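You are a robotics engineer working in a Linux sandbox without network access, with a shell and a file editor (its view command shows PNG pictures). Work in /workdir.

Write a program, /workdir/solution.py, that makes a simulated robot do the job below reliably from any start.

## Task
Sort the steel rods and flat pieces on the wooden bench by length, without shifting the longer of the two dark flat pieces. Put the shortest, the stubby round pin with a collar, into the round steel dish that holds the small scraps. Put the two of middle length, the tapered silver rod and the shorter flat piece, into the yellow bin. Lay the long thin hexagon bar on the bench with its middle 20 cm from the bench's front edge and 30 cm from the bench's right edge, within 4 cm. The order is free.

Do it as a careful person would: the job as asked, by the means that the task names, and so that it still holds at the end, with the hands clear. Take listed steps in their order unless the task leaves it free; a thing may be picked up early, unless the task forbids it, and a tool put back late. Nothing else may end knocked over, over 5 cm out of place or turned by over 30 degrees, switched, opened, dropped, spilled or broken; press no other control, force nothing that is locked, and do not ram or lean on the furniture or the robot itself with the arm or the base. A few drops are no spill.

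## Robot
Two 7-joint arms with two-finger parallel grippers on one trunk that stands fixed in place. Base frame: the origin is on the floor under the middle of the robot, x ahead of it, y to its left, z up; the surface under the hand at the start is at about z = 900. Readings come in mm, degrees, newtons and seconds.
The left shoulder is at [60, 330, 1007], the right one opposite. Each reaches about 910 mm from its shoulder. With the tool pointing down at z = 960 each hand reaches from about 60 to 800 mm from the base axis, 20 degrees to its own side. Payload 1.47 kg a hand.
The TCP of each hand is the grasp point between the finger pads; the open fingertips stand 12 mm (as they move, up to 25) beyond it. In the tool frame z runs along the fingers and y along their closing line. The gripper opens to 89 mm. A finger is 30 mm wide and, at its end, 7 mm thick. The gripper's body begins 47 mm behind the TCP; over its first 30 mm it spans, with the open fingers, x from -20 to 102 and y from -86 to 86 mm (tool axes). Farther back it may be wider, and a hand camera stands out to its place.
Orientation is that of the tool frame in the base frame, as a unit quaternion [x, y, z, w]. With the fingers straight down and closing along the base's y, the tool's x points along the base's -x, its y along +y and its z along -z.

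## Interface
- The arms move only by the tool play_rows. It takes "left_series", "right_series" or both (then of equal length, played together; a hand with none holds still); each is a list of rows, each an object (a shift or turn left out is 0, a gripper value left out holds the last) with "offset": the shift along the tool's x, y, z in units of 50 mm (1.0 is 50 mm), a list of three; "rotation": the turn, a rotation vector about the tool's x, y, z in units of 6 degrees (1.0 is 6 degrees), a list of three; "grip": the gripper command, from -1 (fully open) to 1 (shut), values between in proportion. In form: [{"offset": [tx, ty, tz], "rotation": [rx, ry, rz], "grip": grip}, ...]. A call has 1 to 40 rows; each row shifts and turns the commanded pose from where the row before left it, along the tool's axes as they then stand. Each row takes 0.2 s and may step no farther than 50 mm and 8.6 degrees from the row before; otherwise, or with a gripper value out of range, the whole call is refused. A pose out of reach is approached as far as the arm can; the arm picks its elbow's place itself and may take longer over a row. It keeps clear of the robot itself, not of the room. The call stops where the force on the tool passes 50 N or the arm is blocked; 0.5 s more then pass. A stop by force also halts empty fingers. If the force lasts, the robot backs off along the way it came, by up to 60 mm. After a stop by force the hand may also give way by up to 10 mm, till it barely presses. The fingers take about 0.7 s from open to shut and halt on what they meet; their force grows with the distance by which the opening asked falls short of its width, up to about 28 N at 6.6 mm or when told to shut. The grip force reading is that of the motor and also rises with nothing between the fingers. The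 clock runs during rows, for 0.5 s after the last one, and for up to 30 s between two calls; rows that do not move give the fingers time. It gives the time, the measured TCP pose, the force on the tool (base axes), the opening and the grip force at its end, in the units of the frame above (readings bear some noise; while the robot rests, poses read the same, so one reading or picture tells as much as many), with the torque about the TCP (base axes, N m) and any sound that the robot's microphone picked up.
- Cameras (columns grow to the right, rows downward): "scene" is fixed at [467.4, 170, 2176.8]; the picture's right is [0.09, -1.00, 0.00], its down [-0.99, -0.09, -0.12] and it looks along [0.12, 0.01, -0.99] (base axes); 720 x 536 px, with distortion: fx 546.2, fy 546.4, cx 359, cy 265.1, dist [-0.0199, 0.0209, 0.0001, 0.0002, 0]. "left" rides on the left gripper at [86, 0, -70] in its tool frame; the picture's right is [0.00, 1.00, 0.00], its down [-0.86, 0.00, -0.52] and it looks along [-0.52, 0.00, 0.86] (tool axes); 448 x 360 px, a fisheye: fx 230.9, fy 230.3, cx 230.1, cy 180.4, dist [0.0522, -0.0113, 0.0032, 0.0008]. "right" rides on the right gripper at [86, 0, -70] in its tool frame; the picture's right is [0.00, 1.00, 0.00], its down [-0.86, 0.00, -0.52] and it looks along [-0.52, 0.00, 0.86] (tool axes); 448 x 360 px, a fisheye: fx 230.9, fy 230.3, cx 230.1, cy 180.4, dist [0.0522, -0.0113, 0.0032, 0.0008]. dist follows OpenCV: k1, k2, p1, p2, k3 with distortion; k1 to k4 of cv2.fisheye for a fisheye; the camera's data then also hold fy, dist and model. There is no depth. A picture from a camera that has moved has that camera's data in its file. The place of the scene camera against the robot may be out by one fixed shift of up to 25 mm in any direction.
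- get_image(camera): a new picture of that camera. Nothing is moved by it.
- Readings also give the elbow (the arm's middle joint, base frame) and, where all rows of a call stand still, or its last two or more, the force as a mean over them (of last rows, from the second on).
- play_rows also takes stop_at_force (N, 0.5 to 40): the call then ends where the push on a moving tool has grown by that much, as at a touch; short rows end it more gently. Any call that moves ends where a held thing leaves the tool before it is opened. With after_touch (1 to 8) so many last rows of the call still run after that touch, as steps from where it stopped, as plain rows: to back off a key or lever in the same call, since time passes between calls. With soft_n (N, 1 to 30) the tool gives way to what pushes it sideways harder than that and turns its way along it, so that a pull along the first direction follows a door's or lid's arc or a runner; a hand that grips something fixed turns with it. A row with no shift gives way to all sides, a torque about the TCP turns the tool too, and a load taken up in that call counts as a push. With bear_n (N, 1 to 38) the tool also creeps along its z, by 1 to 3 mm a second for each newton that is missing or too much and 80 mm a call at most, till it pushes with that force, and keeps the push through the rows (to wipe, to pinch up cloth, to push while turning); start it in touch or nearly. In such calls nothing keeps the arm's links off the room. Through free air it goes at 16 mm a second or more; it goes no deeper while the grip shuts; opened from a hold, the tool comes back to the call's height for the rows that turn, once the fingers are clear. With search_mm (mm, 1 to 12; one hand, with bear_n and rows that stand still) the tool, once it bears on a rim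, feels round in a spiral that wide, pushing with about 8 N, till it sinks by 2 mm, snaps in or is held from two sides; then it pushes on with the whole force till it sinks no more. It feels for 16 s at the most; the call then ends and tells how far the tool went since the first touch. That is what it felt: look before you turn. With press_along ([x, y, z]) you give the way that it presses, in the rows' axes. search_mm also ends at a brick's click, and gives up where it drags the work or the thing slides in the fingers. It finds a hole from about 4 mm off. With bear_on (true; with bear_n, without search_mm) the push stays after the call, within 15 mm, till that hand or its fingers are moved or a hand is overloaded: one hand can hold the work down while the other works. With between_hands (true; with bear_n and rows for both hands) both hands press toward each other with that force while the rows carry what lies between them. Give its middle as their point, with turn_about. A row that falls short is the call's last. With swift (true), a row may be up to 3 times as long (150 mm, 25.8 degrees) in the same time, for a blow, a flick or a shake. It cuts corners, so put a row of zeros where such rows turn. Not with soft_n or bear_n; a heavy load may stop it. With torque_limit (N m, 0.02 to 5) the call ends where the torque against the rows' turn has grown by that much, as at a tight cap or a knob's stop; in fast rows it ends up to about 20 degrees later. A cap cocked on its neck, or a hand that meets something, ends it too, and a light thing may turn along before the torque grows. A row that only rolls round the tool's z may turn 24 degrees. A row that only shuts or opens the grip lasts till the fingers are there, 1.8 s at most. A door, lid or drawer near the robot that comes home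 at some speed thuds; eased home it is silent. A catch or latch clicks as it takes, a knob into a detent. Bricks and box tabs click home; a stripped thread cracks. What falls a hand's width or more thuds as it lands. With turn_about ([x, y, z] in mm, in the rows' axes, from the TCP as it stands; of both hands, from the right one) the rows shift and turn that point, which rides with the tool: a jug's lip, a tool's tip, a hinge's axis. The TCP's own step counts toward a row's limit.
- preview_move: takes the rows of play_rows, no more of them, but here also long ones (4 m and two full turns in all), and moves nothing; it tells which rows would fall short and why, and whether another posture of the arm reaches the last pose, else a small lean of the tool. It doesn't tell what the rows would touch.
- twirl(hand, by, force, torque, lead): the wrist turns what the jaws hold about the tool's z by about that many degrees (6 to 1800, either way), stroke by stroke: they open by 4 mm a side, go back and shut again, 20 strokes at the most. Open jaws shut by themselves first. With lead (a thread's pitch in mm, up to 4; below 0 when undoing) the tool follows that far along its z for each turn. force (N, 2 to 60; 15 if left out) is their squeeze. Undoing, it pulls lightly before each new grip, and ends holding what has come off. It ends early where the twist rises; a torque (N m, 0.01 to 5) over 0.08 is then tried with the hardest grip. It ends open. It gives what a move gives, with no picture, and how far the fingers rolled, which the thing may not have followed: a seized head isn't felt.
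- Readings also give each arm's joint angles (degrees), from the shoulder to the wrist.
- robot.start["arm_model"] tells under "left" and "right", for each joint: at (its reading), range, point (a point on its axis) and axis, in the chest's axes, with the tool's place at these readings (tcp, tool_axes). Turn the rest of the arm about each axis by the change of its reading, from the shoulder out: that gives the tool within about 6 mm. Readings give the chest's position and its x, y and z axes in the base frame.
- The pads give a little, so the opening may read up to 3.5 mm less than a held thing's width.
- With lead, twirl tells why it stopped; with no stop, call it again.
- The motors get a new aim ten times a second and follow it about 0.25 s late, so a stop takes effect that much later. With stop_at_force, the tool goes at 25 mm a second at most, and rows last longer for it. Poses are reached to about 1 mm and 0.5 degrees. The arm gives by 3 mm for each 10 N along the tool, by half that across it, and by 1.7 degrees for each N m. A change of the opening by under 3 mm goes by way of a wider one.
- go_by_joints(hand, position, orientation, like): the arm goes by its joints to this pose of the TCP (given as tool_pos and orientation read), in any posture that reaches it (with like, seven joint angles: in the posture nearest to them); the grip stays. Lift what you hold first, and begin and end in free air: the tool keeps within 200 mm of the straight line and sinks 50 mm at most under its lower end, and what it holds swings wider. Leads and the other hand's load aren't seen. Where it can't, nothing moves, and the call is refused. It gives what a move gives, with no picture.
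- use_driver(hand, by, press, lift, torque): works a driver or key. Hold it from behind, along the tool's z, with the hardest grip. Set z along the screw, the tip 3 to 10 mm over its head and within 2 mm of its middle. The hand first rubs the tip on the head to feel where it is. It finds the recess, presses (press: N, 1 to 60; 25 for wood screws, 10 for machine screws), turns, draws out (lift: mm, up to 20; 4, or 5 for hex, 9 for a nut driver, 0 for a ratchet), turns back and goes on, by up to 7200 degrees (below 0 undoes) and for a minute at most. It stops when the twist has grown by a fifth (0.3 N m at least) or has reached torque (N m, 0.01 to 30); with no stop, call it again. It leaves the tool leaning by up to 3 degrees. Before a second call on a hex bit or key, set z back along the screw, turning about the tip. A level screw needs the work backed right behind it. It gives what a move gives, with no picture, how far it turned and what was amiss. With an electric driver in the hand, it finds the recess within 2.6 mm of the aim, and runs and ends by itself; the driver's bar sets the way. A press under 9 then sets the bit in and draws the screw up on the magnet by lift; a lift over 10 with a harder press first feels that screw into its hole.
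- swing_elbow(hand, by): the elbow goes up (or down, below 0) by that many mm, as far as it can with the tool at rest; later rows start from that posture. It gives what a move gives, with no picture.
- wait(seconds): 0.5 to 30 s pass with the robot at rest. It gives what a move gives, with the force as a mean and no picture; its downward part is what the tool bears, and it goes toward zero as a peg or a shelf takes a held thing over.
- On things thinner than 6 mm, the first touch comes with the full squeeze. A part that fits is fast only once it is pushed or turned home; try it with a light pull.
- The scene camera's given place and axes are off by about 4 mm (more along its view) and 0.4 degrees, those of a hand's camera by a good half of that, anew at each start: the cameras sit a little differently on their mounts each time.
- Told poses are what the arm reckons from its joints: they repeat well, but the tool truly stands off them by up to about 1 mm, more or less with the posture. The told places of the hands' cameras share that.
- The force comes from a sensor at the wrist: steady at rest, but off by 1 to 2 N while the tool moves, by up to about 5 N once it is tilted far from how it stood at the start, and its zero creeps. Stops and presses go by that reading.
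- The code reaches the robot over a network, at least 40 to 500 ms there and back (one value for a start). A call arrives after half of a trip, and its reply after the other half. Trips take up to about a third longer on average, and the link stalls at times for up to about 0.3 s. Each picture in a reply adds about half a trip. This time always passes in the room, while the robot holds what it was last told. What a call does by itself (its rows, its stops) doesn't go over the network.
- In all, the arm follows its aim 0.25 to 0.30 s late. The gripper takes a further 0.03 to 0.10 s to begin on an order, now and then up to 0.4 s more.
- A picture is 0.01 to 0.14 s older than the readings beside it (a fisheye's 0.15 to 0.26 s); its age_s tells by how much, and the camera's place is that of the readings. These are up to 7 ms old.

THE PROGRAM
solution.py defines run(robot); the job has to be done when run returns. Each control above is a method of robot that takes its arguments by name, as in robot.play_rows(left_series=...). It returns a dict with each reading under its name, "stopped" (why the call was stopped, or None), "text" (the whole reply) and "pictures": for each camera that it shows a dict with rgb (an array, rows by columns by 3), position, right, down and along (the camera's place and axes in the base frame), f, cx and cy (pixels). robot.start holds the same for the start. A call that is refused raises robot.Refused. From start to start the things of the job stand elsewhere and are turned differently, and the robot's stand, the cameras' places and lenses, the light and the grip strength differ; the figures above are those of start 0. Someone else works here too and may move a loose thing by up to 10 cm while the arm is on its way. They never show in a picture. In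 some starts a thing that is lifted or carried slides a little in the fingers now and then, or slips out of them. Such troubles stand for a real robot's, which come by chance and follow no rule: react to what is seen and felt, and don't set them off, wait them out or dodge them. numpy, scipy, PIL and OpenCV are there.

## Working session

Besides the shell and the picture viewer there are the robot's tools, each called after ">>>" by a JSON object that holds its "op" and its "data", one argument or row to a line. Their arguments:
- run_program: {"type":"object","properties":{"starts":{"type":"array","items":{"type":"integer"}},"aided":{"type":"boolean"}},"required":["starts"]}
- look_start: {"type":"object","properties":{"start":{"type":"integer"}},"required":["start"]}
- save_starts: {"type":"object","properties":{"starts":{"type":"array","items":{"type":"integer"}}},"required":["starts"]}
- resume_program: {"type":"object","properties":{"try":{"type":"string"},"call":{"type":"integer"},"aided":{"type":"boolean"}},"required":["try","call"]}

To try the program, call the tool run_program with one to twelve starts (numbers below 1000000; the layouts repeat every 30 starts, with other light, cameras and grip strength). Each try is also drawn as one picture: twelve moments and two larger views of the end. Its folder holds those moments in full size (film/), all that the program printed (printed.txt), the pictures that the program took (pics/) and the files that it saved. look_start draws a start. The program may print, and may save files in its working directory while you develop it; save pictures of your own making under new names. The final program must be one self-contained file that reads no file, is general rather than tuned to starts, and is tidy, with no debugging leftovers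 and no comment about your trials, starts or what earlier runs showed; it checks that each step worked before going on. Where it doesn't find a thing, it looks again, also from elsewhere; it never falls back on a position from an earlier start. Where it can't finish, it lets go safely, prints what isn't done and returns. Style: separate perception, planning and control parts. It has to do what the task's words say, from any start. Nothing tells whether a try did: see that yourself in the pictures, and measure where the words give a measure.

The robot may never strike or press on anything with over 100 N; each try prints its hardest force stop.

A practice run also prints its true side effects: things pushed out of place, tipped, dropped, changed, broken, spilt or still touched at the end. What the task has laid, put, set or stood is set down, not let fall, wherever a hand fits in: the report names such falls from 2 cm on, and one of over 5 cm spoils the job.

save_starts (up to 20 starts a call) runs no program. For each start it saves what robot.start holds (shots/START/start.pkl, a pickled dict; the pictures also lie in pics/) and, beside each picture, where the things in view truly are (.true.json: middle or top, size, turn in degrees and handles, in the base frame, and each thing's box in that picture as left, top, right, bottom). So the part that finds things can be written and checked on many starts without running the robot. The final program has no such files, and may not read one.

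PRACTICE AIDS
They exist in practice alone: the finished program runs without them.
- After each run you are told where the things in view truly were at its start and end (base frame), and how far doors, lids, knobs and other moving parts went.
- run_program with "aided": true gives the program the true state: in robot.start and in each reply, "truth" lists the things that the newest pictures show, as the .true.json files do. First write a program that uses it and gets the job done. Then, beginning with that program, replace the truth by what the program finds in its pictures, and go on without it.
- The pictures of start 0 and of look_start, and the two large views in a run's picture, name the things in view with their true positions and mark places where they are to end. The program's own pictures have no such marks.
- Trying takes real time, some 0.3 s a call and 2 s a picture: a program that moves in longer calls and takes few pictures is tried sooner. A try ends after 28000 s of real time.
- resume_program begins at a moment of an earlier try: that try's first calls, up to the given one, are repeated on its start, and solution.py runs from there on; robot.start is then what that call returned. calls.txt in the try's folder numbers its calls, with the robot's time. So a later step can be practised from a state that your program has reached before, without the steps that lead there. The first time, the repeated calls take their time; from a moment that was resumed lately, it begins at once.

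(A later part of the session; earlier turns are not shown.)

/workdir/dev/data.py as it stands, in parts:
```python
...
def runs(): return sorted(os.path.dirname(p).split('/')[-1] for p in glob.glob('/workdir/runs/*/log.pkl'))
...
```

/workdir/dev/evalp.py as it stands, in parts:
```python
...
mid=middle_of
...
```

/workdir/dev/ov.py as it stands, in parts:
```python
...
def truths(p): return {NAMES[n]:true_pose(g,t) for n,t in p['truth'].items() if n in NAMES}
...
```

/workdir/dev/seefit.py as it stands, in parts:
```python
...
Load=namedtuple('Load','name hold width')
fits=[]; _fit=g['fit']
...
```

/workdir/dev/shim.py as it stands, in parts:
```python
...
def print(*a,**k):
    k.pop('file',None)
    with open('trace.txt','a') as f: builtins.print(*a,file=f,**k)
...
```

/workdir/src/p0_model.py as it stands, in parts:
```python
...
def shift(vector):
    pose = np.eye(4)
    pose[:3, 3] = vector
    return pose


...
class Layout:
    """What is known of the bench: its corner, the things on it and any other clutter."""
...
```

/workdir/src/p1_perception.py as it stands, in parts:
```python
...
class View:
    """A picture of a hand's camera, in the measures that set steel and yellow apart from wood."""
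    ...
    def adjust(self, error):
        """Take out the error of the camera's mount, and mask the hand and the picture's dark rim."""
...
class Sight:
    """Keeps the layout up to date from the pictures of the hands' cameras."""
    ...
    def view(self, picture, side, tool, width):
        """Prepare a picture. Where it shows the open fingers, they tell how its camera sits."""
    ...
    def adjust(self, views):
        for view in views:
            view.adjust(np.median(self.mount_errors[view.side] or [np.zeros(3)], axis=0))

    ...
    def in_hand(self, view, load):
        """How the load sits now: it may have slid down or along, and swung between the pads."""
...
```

View /workdir/v/fit.png

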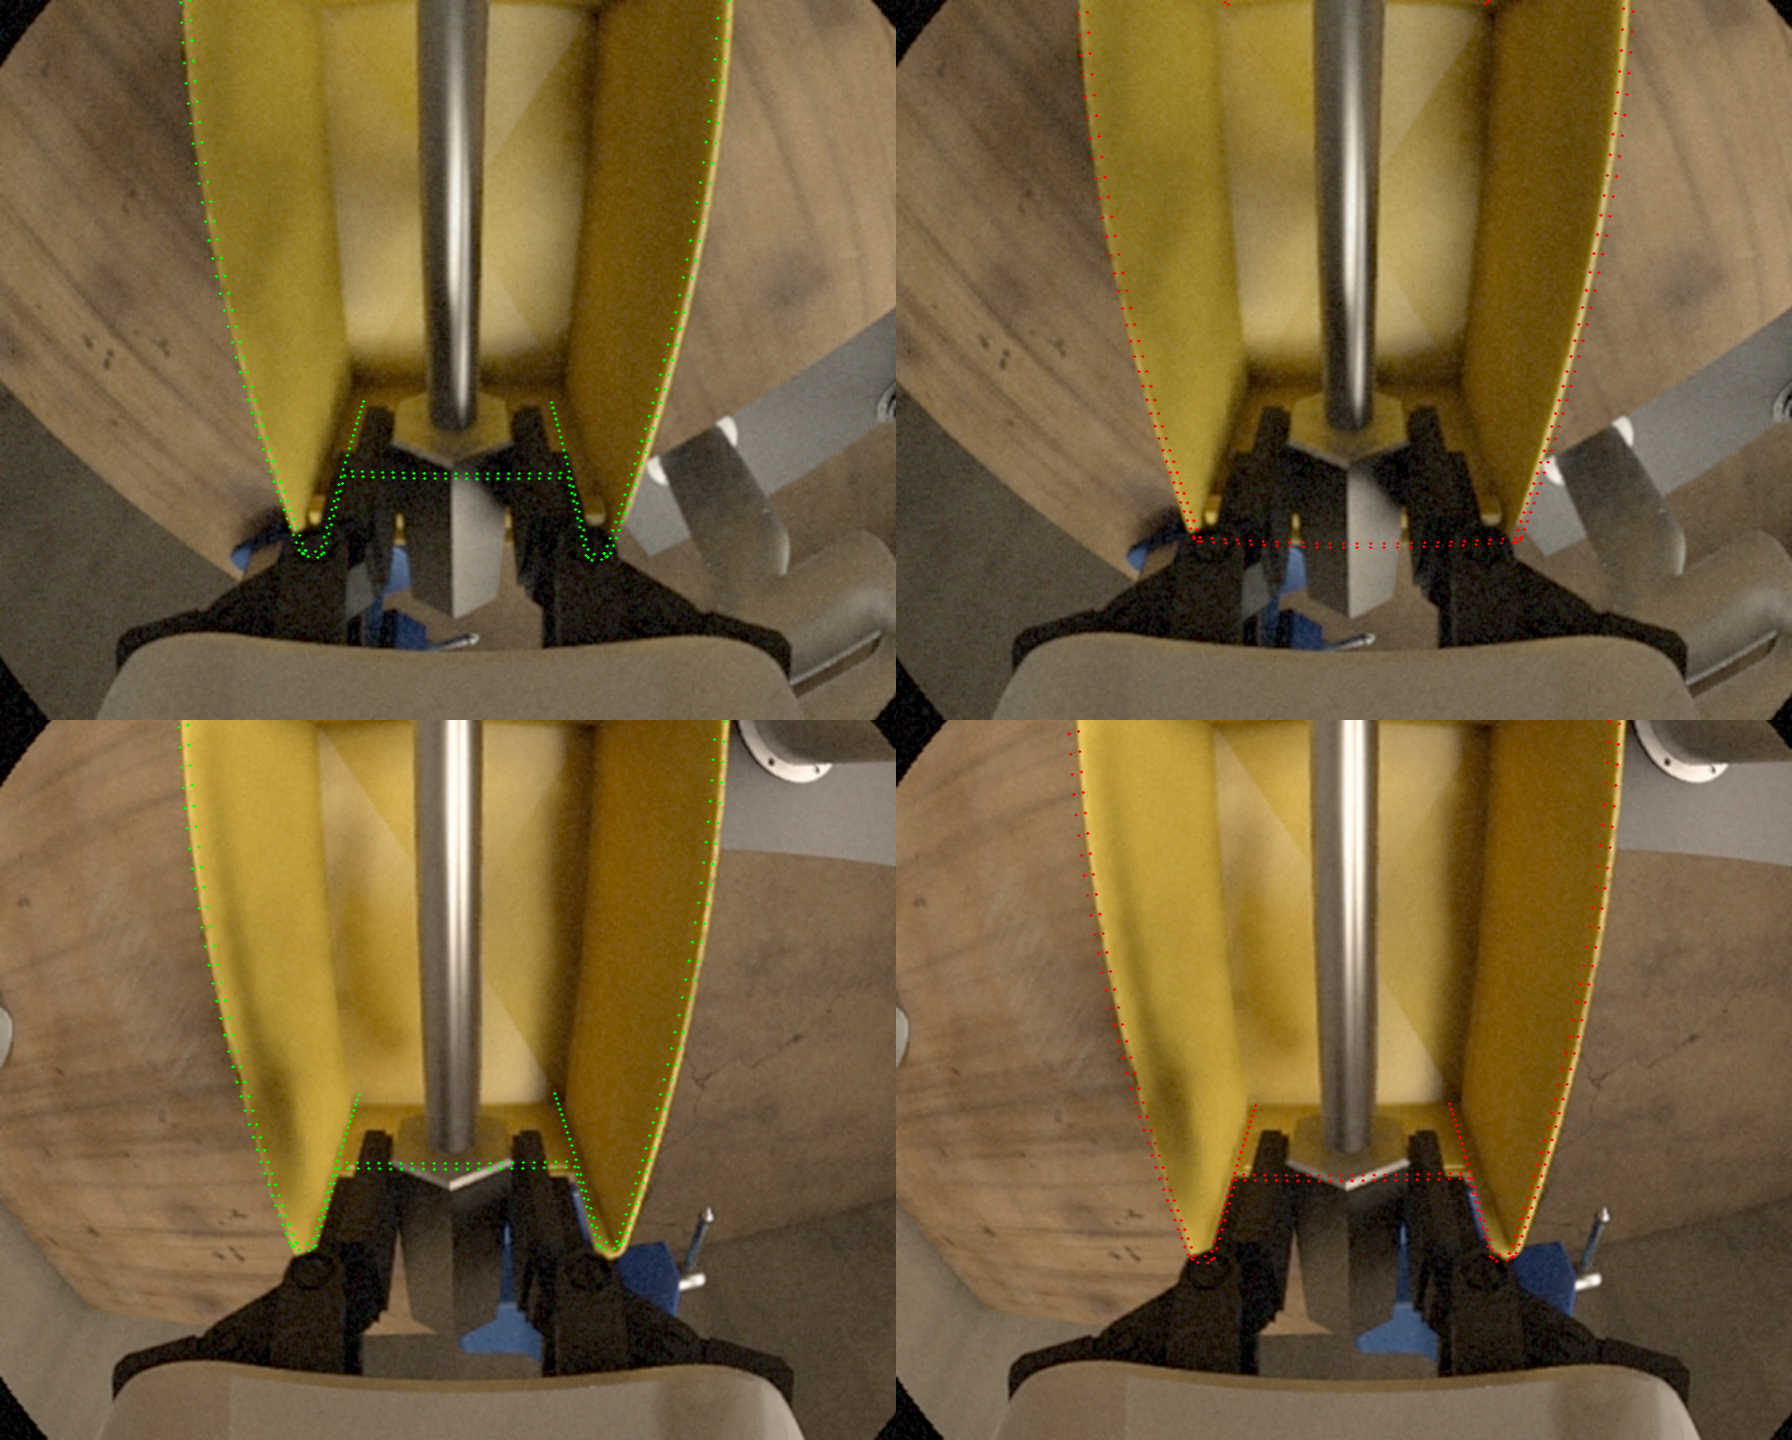

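```bash
cd /workdir; cat > dev/handdata.py <<'EOF'
import sys; sys.path.insert(0,'/workdir/dev')
from evalp import *
for r in runs()[int(sys.argv[1])::2]:
    lg=log(r); mount=None; planned=None
    for i,e in enumerate(lg):
        L=Layout(); S=Sight(L)
        if 'mount' in e: mount=e['mount']
        elif e['what']=='survey' and mount is None:
            for a in e['views']: S.view(*a)
            mount=S.mount_errors
        if e['what']!='in_hand' or mount is None: continue
        ld=Load(*e['args'][0]); n=ld.name; a=e['views'][0]; T=truths(a[0]); prev=lg[i-1]
        if planned is None or planned.name!=n or (prev['what'] in('confirm','refresh') and n in (prev['args'][0] if prev['what']=='refresh' else [prev['args'][0]])): planned=ld
        if n not in T: continue
        v=View(*a); S.mount_errors=mount; S.adjust([v]); ld=planned
        pads=shift((0,0,12.0 if n==PIN else ld.hold[2,3]))
        same=fit(OUTLINES[n],v.tool@ld.hold,v.tool@pads,(2,1,2,1,1,1),[v],reaches=(14,6,4))
        fits.clear(); S.in_hand(v,ld); best=max([m for o,m in fits],key=S.merit)
        tilt=[t['tilt'] for k,t in a[0]['truth'].items() if NAMES.get(k)==n][0]; tl=lambda p:np.degrees(np.arccos(min(1,p[2,2])))
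        E=lambda p:a[2][:3,:3].T@(mid(n,p)-mid(n,T[n]))
        print(n[:7],r,i,f'chg {np.linalg.norm(E(a[2]@ld.hold)):.0f} {abs(tilt-tl(a[2]@ld.hold)):.0f} same {same.support:.2f} {same.length:.0f} err {np.linalg.norm(E(same.pose)):.0f} best {best.support:.2f} {best.length:.0f} err {np.linalg.norm(E(best.pose)):.0f} {abs(tilt-tl(best.pose)):.0f} gain {best.support-same.support:.2f}',E(a[2]@ld.hold),E(same.pose),flush=True)
EOF
export OMP_NUM_THREADS=1; python dev/handdata.py 0 > /tmp/h0 2>&1 & python dev/handdata.py 1 > /tmp/h1 2>&1; wait; cat /tmp/h0 /tmp/h1 | sort > /tmp/h; for n in collare shorter tapered hexagon; do echo; echo "$n unchanged:"; grep ^$n /tmp/h | awk '$5<6 && $6<4 {print $19}' | sort -n | awk '{a[NR]=$1} END{print NR, a[int(NR/2)], a[int(NR*.9)], a[NR-1], a[NR]}';  grep ^$n /tmp/h | awk '$5<6 && $6<4 {print $8}' | sort -n | head -3 | tr '\n' ' '; echo; grep ^$n /tmp/h | awk '$5>=6 || $6>=4' | cut -c9-150 | head -24; done
```

```text
collare unchanged:
48 0.00 0.04 0.12 0.12
0.55 0.57 0.65 
007_start5 4 chg 31 5 same 0.26 282 err 33 best 0.88 244 err 8 8 gain 0.62 [ 18.1  -0.9 -24.8] [ 18.6  -0.1 -27.2]
008_start8 4 chg 26 0 same 0.10 368 err 27 best 0.80 219 err 5 4 gain 0.70 [ 18.1  -1.9 -18.1] [ 19.7  -2.3 -18.1]
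008_start8 6 chg 25 0 same 0.12 353 err 25 best 0.49 609 err 34 27 gain 0.37 [ 17.1  -0.7 -17.5] [ 17.   -0.6 -18.4]
008_start9 4 chg 30 13 same 0.30 336 err 30 best 0.73 260 err 2 1 gain 0.42 [ 22.4  -0.8 -19.6] [ 21.5  -0.9 -21.1]
008_start9 6 chg 37 21 same 0.23 352 err 40 best 0.68 273 err 1 0 gain 0.45 [ 26.3   0.1 -26.6] [ 27.1  -0.1 -29.5]
013_start19 4 chg 23 0 same 0.16 371 err 21 best 0.78 259 err 6 6 gain 0.61 [ 16.9   0.8 -14.9] [ 15.4   1.  -14.1]
013_start19 48 chg 4 9 same 0.39 305 err 5 best 0.76 350 err 3 1 gain 0.38 [-1.1 -0.1 -3.4] [-1.1 -0.4 -4.5]
013_start19 52 chg 1 7 same 0.67 338 err 2 best 0.76 318 err 4 1 gain 0.09 [-1.3 -0.5 -0.4] [-1.2 -1.3  0.1]

shorter unchanged:
48 0.00 0.02 0.16 0.17
0.68 0.75 0.77 
008_start11 13 chg 6 2 same 0.76 620 err 5 best 0.76 620 err 5 2 gain -0.00 [-0.9 -0.6 -5.6] [ 1.2  0.7 -5.1]
008_start13 13 chg 7 2 same 0.78 601 err 4 best 0.79 627 err 4 4 gain 0.01 [ 2.7 -0.1 -6.1] [ 0.1 -2.  -3.4]
013_start19 18 chg 8 2 same 0.64 576 err 4 best 0.69 507 err 16 1 gain 0.06 [-2.2  0.8 -7.3] [-1.8  1.4 -3.5]

tapered unchanged:
61 0.03 0.11 0.20 0.21
0.34 0.37 0.37 
007_start3 29 chg 1 120 same 0.73 596 err 3 best 0.72 598 err 3 119 gain -0.01 [-0.8  0.5 -0.8] [-0.9 -1.5  2.1]
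007_start3 31 chg 2 120 same 0.64 574 err 2 best 0.66 623 err 9 119 gain 0.01 [-1.3  0.3 -1. ] [-1.5 -0.2  0.8]
008_start1 20 chg 3 4 same 0.51 629 err 2 best 0.69 647 err 10 4 gain 0.19 [-0.1  0.2 -2.8] [0.3 0.9 1.5]
008_start10 14 chg 2 5 same 0.53 648 err 3 best 0.55 641 err 4 4 gain 0.02 [ 1.   0.2 -1.6] [ 1.  -2.6  2. ]
008_start10 16 chg 2 7 same 0.51 644 err 4 best 0.54 640 err 4 6 gain 0.03 [ 1.1 -0.1 -2.2] [ 0.9 -2.9  1.9]
008_start10 18 chg 3 7 same 0.50 644 err 4 best 0.53 637 err 4 6 gain 0.03 [ 1.8  0.3 -2.5] [ 1.7 -2.6  1.7]
008_start10 20 chg 19 31 same 0.35 585 err 19 best 0.39 640 err 29 31 gain 0.04 [  7.4   0.1 -18. ] [  6.9   0.3 -18.1]
008_start10 22 chg 20 31 same 0.36 583 err 20 best 0.42 656 err 33 31 gain 0.06 [  7.3   0.1 -18.4] [  7.1   0.4 -18.5]
008_start10 28 chg 1 60 same 0.48 656 err 3 best 0.49 707 err 19 52 gain 0.01 [ 0.5  0.4 -1. ] [ 1.5 -0.9  2.1]
008_start10 30 chg 1 60 same 0.55 666 err 5 best 0.64 661 err 14 52 gain 0.09 [ 0.8  0.1 -0.7] [ 2.5 -2.   3.2]
008_start10 32 chg 1 60 same 0.56 662 err 3 best 0.63 659 err 12 52 gain 0.07 [-0.2 -0.  -1.2] [ 0.9 -1.7  2.7]
008_start10 34 chg 1 60 same 0.54 668 err 4 best 0.63 657 err 12 52 gain 0.09 [-0.1  0.  -1.2] [ 1.9 -1.8  2.5]
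008_start10 36 chg 2 64 same 0.51 648 err 3 best 0.55 699 err 19 56 gain 0.04 [ 0.8 -0.2 -2.2] [ 2.  -1.2  1.7]
008_start10 42 chg 1 60 same 0.56 630 err 3 best 0.60 637 err 4 59 gain 0.03 [ 0.6  0.1 -0.5] [ 1.2 -1.1  3. ]
008_start10 44 chg 1 60 same 0.56 658 err 4 best 0.63 657 err 13 52 gain 0.07 [ 0.4 -0.5 -1. ] [ 1.  -2.2  2.6]
008_start10 46 chg 1 60 same 0.55 648 err 4 best 0.63 654 err 13 52 gain 0.08 [ 0.1 -0.7 -0.5] [ 0.5 -2.2  3. ]
008_start10 48 chg 1 60 same 0.55 657 err 4 best 0.58 664 err 13 52 gain 0.04 [ 0.7  0.3 -0.9] [ 2.1 -1.5  2.5]
008_start10 53 chg 1 120 same 0.55 630 err 2 best 0.56 628 err 2 120 gain 0.01 [ 0.1  0.  -0.8] [ 1.5 -0.3  0.3]
008_start10 55 chg 3 117 same 0.52 666 err 4 best 0.59 671 err 12 109 gain 0.07 [-0.1 -0.3 -2.9] [ 2.6 -1.8  1.7]
008_start10 57 chg 2 117 same 0.53 663 err 3 best 0.55 648 err 12 109 gain 0.03 [ 0.3  0.3 -2.3] [ 2.4 -1.6  1.7]
008_start10 59 chg 4 113 same 0.46 662 err 3 best 0.50 688 err 16 105 gain 0.04 [ 0.3  0.1 -3.5] [ 2.7 -1.6  0.6]
008_start12 21 chg 3 5 same 0.71 618 err 1 best 0.72 613 err 1 4 gain 0.02 [-0.2 -0.3 -2.6] [-0.5 -0.2  0.3]

hexagon unchanged:
45 0.00 0.01 0.02 0.02
0.56 0.60 0.60 
008_start11 27 chg 6 1 same 0.72 664 err 2 best 0.74 662 err 16 1 gain 0.02 [ 0.3  0.1 -5.5] [ 0.3  0.4 -1.6]
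```

```bash
cd /workdir && ls && wc -l src/* && cat src/p0_model.py
```

```text
dev
pics
runs
shots
solution.py
src
start0
v
  227 src/p0_model.py
  490 src/p1_perception.py
  455 src/p2_plan.py
  122 src/p3_control.py
  313 src/p4_job.py
 1607 total
"""Sort the steel pieces on the bench by length.

The collared pin is stood in the scrap dish, the tapered rod and the shorter flat
piece are laid in the yellow bin, and the hexagon bar is laid at its measured place.

Parts: geometry and shapes, perception, planning, control, the job.
Units are millimetres, degrees and newtons; poses are 4 x 4 matrices in the base frame.
"""
from collections import Counter, namedtuple
from itertools import product

import cv2
import numpy as np
from scipy import ndimage
from scipy.spatial import ConvexHull
from scipy.spatial.transform import Rotation

# ======================================================================================
# Geometry and shapes
# ======================================================================================

X, Y, Z = np.eye(3)
BENCH_Z = 900.0
BENCH_DEPTH, BENCH_LENGTH = 650.0, 1500.0
BAR_FROM_FRONT, BAR_FROM_RIGHT, BAR_TOLERANCE = 200.0, 300.0, 40.0
BIN_FLOOR, BIN_RIM, BIN_INNER_END = 4.0, 125.0, 112.0
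DISH_FLOOR, DISH_RIM = 14.0, 42.0

PIN, ROD, SHORT_FLAT, HEX_BAR = "collared pin", "tapered rod", "shorter flat piece", "hexagon bar"
LONG_FLAT, BIN, DISH = "longer flat piece", "yellow bin", "scrap dish"


def shift(vector):
    pose = np.eye(4)
    pose[:3, 3] = vector
    return pose


def turn(axis, degrees):
    pose = np.eye(4)
    pose[:3, :3] = Rotation.from_rotvec(np.radians(degrees) * np.asarray(axis)).as_matrix()
    return pose


def inverse(pose):
    return np.linalg.inv(pose)


def carry(pose, points):
    """Points of a local frame, in the frame that the pose (or stack of poses) is given in."""
    return points @ np.swapaxes(pose[..., :3, :3], -1, -2) + pose[..., None, :3, 3]


def local(pose, points):
    """Points of the outer frame, in the pose's own frame."""
    return (points - pose[:3, 3]) @ pose[:3, :3]


def unit(vectors):
    return vectors / np.maximum(np.linalg.norm(vectors, axis=-1, keepdims=True), 1e-9)


def bearing(vector):
    return np.degrees(np.arctan2(vector[..., 1], vector[..., 0]))


def wrapped(degrees):
    return (degrees + 180.0) % 360.0 - 180.0


def apart(a, b):
    """Distance and angle between two poses."""
    angle = Rotation.from_matrix(a[:3, :3].T @ b[:3, :3]).magnitude()
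    return np.linalg.norm(a[:3, 3] - b[:3, 3]), np.degrees(angle)


def between(a, b, share):
    pose = a.copy()
    step = Rotation.from_matrix(a[:3, :3].T @ b[:3, :3]).as_rotvec()
    pose[:3, :3] = a[:3, :3] @ Rotation.from_rotvec(share * step).as_matrix()
    pose[:3, 3] += share * (b[:3, 3] - a[:3, 3])
    return pose


def line(a, b, count):
    return np.array([between(a, b, share) for share in np.linspace(0, 1, count)])


def tool_pose(position, heading, tilt=0.0):
    """Fingers down, camera toward the heading; a tilt swings the fingers toward it."""
    return shift(position) @ turn(Z, heading) @ turn(Y, -tilt) @ turn(X, 180)


class Shape:
    """A solid made of blocks (x0, x1, y0, y1, z0, z1) and rings round z (r0, r1, z0, z1)."""

    def __init__(self, blocks=(), rings=()):
        self.blocks = np.array(blocks, float).reshape(-1, 3, 2)
        self.rings = np.array(rings, float).reshape(-1, 2, 2)
        hulls = list(self.blocks) + [[(-r, r), (-r, r), z] for (_, r), z in self.rings]
        self.low, self.high = np.min(hulls, axis=(0, 2)), np.max(hulls, axis=(0, 2))

    def distance(self, points):
        """Signed distance of points given in the shape's own frame."""
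        polar = np.stack([np.hypot(points[:, 0], points[:, 1]), points[:, 2]], axis=1)
        nearest = np.full(len(points), np.inf)
        for parts, where in ((self.blocks, points), (self.rings, polar)):
            for part in parts:
                gap = np.maximum(part[:, 0] - where, where - part[:, 1])
                outside = np.linalg.norm(np.maximum(gap, 0), axis=1)
                nearest = np.minimum(nearest, outside + np.minimum(gap.max(axis=1), 0))
        return nearest

    def skin(self, spacing=16.0):
        """Points along the edges of all parts."""
        points = []
        for (x0, x1), ys, zs in self.blocks:
            points += product(np.linspace(x0, x1, int((x1 - x0) / spacing) + 2), ys, zs)
        for (_, r), (z0, z1) in self.rings:
            heights = np.linspace(z0, z1, int((z1 - z0) / spacing) + 2)
            for z, angle in product(heights, np.radians(np.arange(0, 360, 45))):
                points.append((r * np.cos(angle), r * np.sin(angle), z))
        return np.array(points)


# Bars have their origin in the middle and x along them, the rod's x points to its tip.
# Pin, dish and bin have their origin under the middle, the bin's x points to its open front.
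SHAPES = {
    PIN: Shape(rings=[(0, 22, 0, 8), (0, 12.5, 8, 88), (0, 18, 88, 108)]),
    ROD: Shape([(-90, -20, -16, 16, -14, 14), (-20, 90, -6, 6, -6, 6)]),
    SHORT_FLAT: Shape([(-110, 110, -15, 15, -5, 5)]),
    LONG_FLAT: Shape([(-150, 150, -22.5, 22.5, -4, 4)]),
    HEX_BAR: Shape([(-180, 180, -11, 11, -9.5, 9.5)]),
    DISH: Shape(rings=[(62, 75, 0, DISH_RIM)]),
    BIN: Shape([(-117, 115, 71, 75, 0, BIN_RIM), (-117, 115, -75, -71, 0, BIN_RIM),
                (-117, -BIN_INNER_END, -75, 75, 0, BIN_RIM), (BIN_INNER_END, 117, -75, 75, 0, 72),
                (BIN_INNER_END, 115, 60, 75, 0, BIN_RIM), (BIN_INNER_END, 115, -75, -60, 0, BIN_RIM)]),
}
# Wall, shelf and peg hooks, from the front right corner of the bench top.
FIXTURES = Shape([(BENCH_DEPTH, 800, -500, 2000, -100, 1200), (520, 700, 420, 970, 250, 274),
                  (515, 700, -100, 1600, 370, 1200)])

Piece = namedtuple("Piece", "width weight centre")    # grip width, weight, centre of mass
PIECES = {
    PIN: Piece(25.0, 4.6, 55.0 * Z),
    SHORT_FLAT: Piece(30.0, 5.2, 0.0 * X),
    ROD: Piece(32.0, 5.5, -42.0 * X),
    HEX_BAR: Piece(22.0, 10.3, 0.0 * X),
}

FULL_OPENING = 88.8
FINGER_HALF_WIDTH = 15.0
CAMERA_MOUNT = np.array([86.0, 0.0, -70.0])
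FINGERS, LINKAGE, BODY, LINKS, LOAD = range(5)


def long_axis(name, pose):
    return pose[:3, 2 if name == PIN else 0].copy()


def fingertip(opening):
    """How far the fingertips stand beyond the TCP; they ride on 55 mm links."""
    return np.sqrt(55.0 ** 2 - (opening / 2 - 8.9) ** 2) - 30.0


def hand_spheres(opening):
    """The gripper as rows of x, y, z, radius and group, in the tool frame."""
    tip, pad = fingertip(opening), opening / 2
    root = np.array([pad + 8, tip - 46])
    knuckle = np.array([46.5 + 0.41 * opening, -38 - 0.2 * opening - 0.0018 * opening ** 2])
    half = [(x, pad + 3.5, tip - z, 3.5, FINGERS) for x, z in product((-11.5, -4, 4, 11.5), (3.5, 9))]
    half += [(x, pad + 6, tip - z, 6, FINGERS) for x, z in product((-10, 0, 10), (17, 26, 35))]
    half += [(x, *(root + share * (knuckle - root)), 8 - 2 * share, LINKAGE)
             for x, share in product((-5, 5), (0, 0.33, 0.67, 1))]
    half += [(0, knuckle[0] - 10, knuckle[1] - 13, 8, LINKAGE)]
    half += [(x, y, -57, 10, LINKAGE) for x, y in product((-17, 17), (8, 25, 42))]
    half += [(0, 26, -75, 27, LINKAGE), (0, 18, -105, 34, LINKAGE), (0, 16, -135, 38, BODY)]
    middle = [(-44, 0, -98, 21, BODY), (-44, 0, -112, 21, BODY), (94, 0, -84, 20, BODY),
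              (70, 0, -102, 8, BODY), (52, 0, -115, 8, BODY),
              (0, 0, -175, 50, BODY), (0, 0, -215, 45, BODY), (0, 0, -255, 48, BODY)]
    return np.array(half + [(x, -y, *rest) for x, y, *rest in half] + middle, float)


class Layout:
    """What is known of the bench: its corner, the things on it and any other clutter."""

    def __init__(self):
        self.corner = None      # front right corner of the bench top
        self.poses = {}
        self.clutter = None     # (origin, cell size, grid of distances)

    def distance(self, points, without=(), horizon=70.0):
        """Distance of points from everything but the bench top, up to the horizon."""
        flat = points.reshape(-1, 3)
        nearest = np.full(len(flat), horizon)
        solids = [(SHAPES[name], pose) for name, pose in self.poses.items() if name not in without]
        if self.corner is not None:
            solids.append((FIXTURES, shift(self.corner)))
        for shape, pose in solids:
            own = local(pose, flat)
            near = np.all((own > shape.low - horizon) & (own < shape.high + horizon), axis=1)
            nearest[near] = np.minimum(nearest[near], shape.distance(own[near]))
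        if self.clutter is not None:
            origin, cell, grid = self.clutter
            where = ((flat - origin) / cell).T
            nearest = np.minimum(nearest, ndimage.map_coordinates(grid, where, order=1, cval=horizon))
        return nearest.reshape(points.shape[:-1])

    def bar_place(self):
        return self.corner + (BAR_FROM_FRONT, BAR_FROM_RIGHT, 0.0)

    def inside(self, name, container):
        """Whether a piece is known to lie within the walls of the bin or the dish."""
        if name not in self.poses or container not in self.poses:
            return False
        x, y, z = (inverse(self.poses[container]) @ self.poses[name])[:3, 3]
        if container == DISH:
            return np.hypot(x, y) < 62 and z < DISH_RIM
        return abs(x) < BIN_INNER_END and abs(y) < 71 and z < BIN_RIM

    def sorted(self, name):
        if name == HEX_BAR:
            return name in self.poses and np.linalg.norm(
                self.poses[name][:2, 3] - self.bar_place()[:2]) < BAR_TOLERANCE / 2
        return self.inside(name, DISH if name == PIN else BIN)
```

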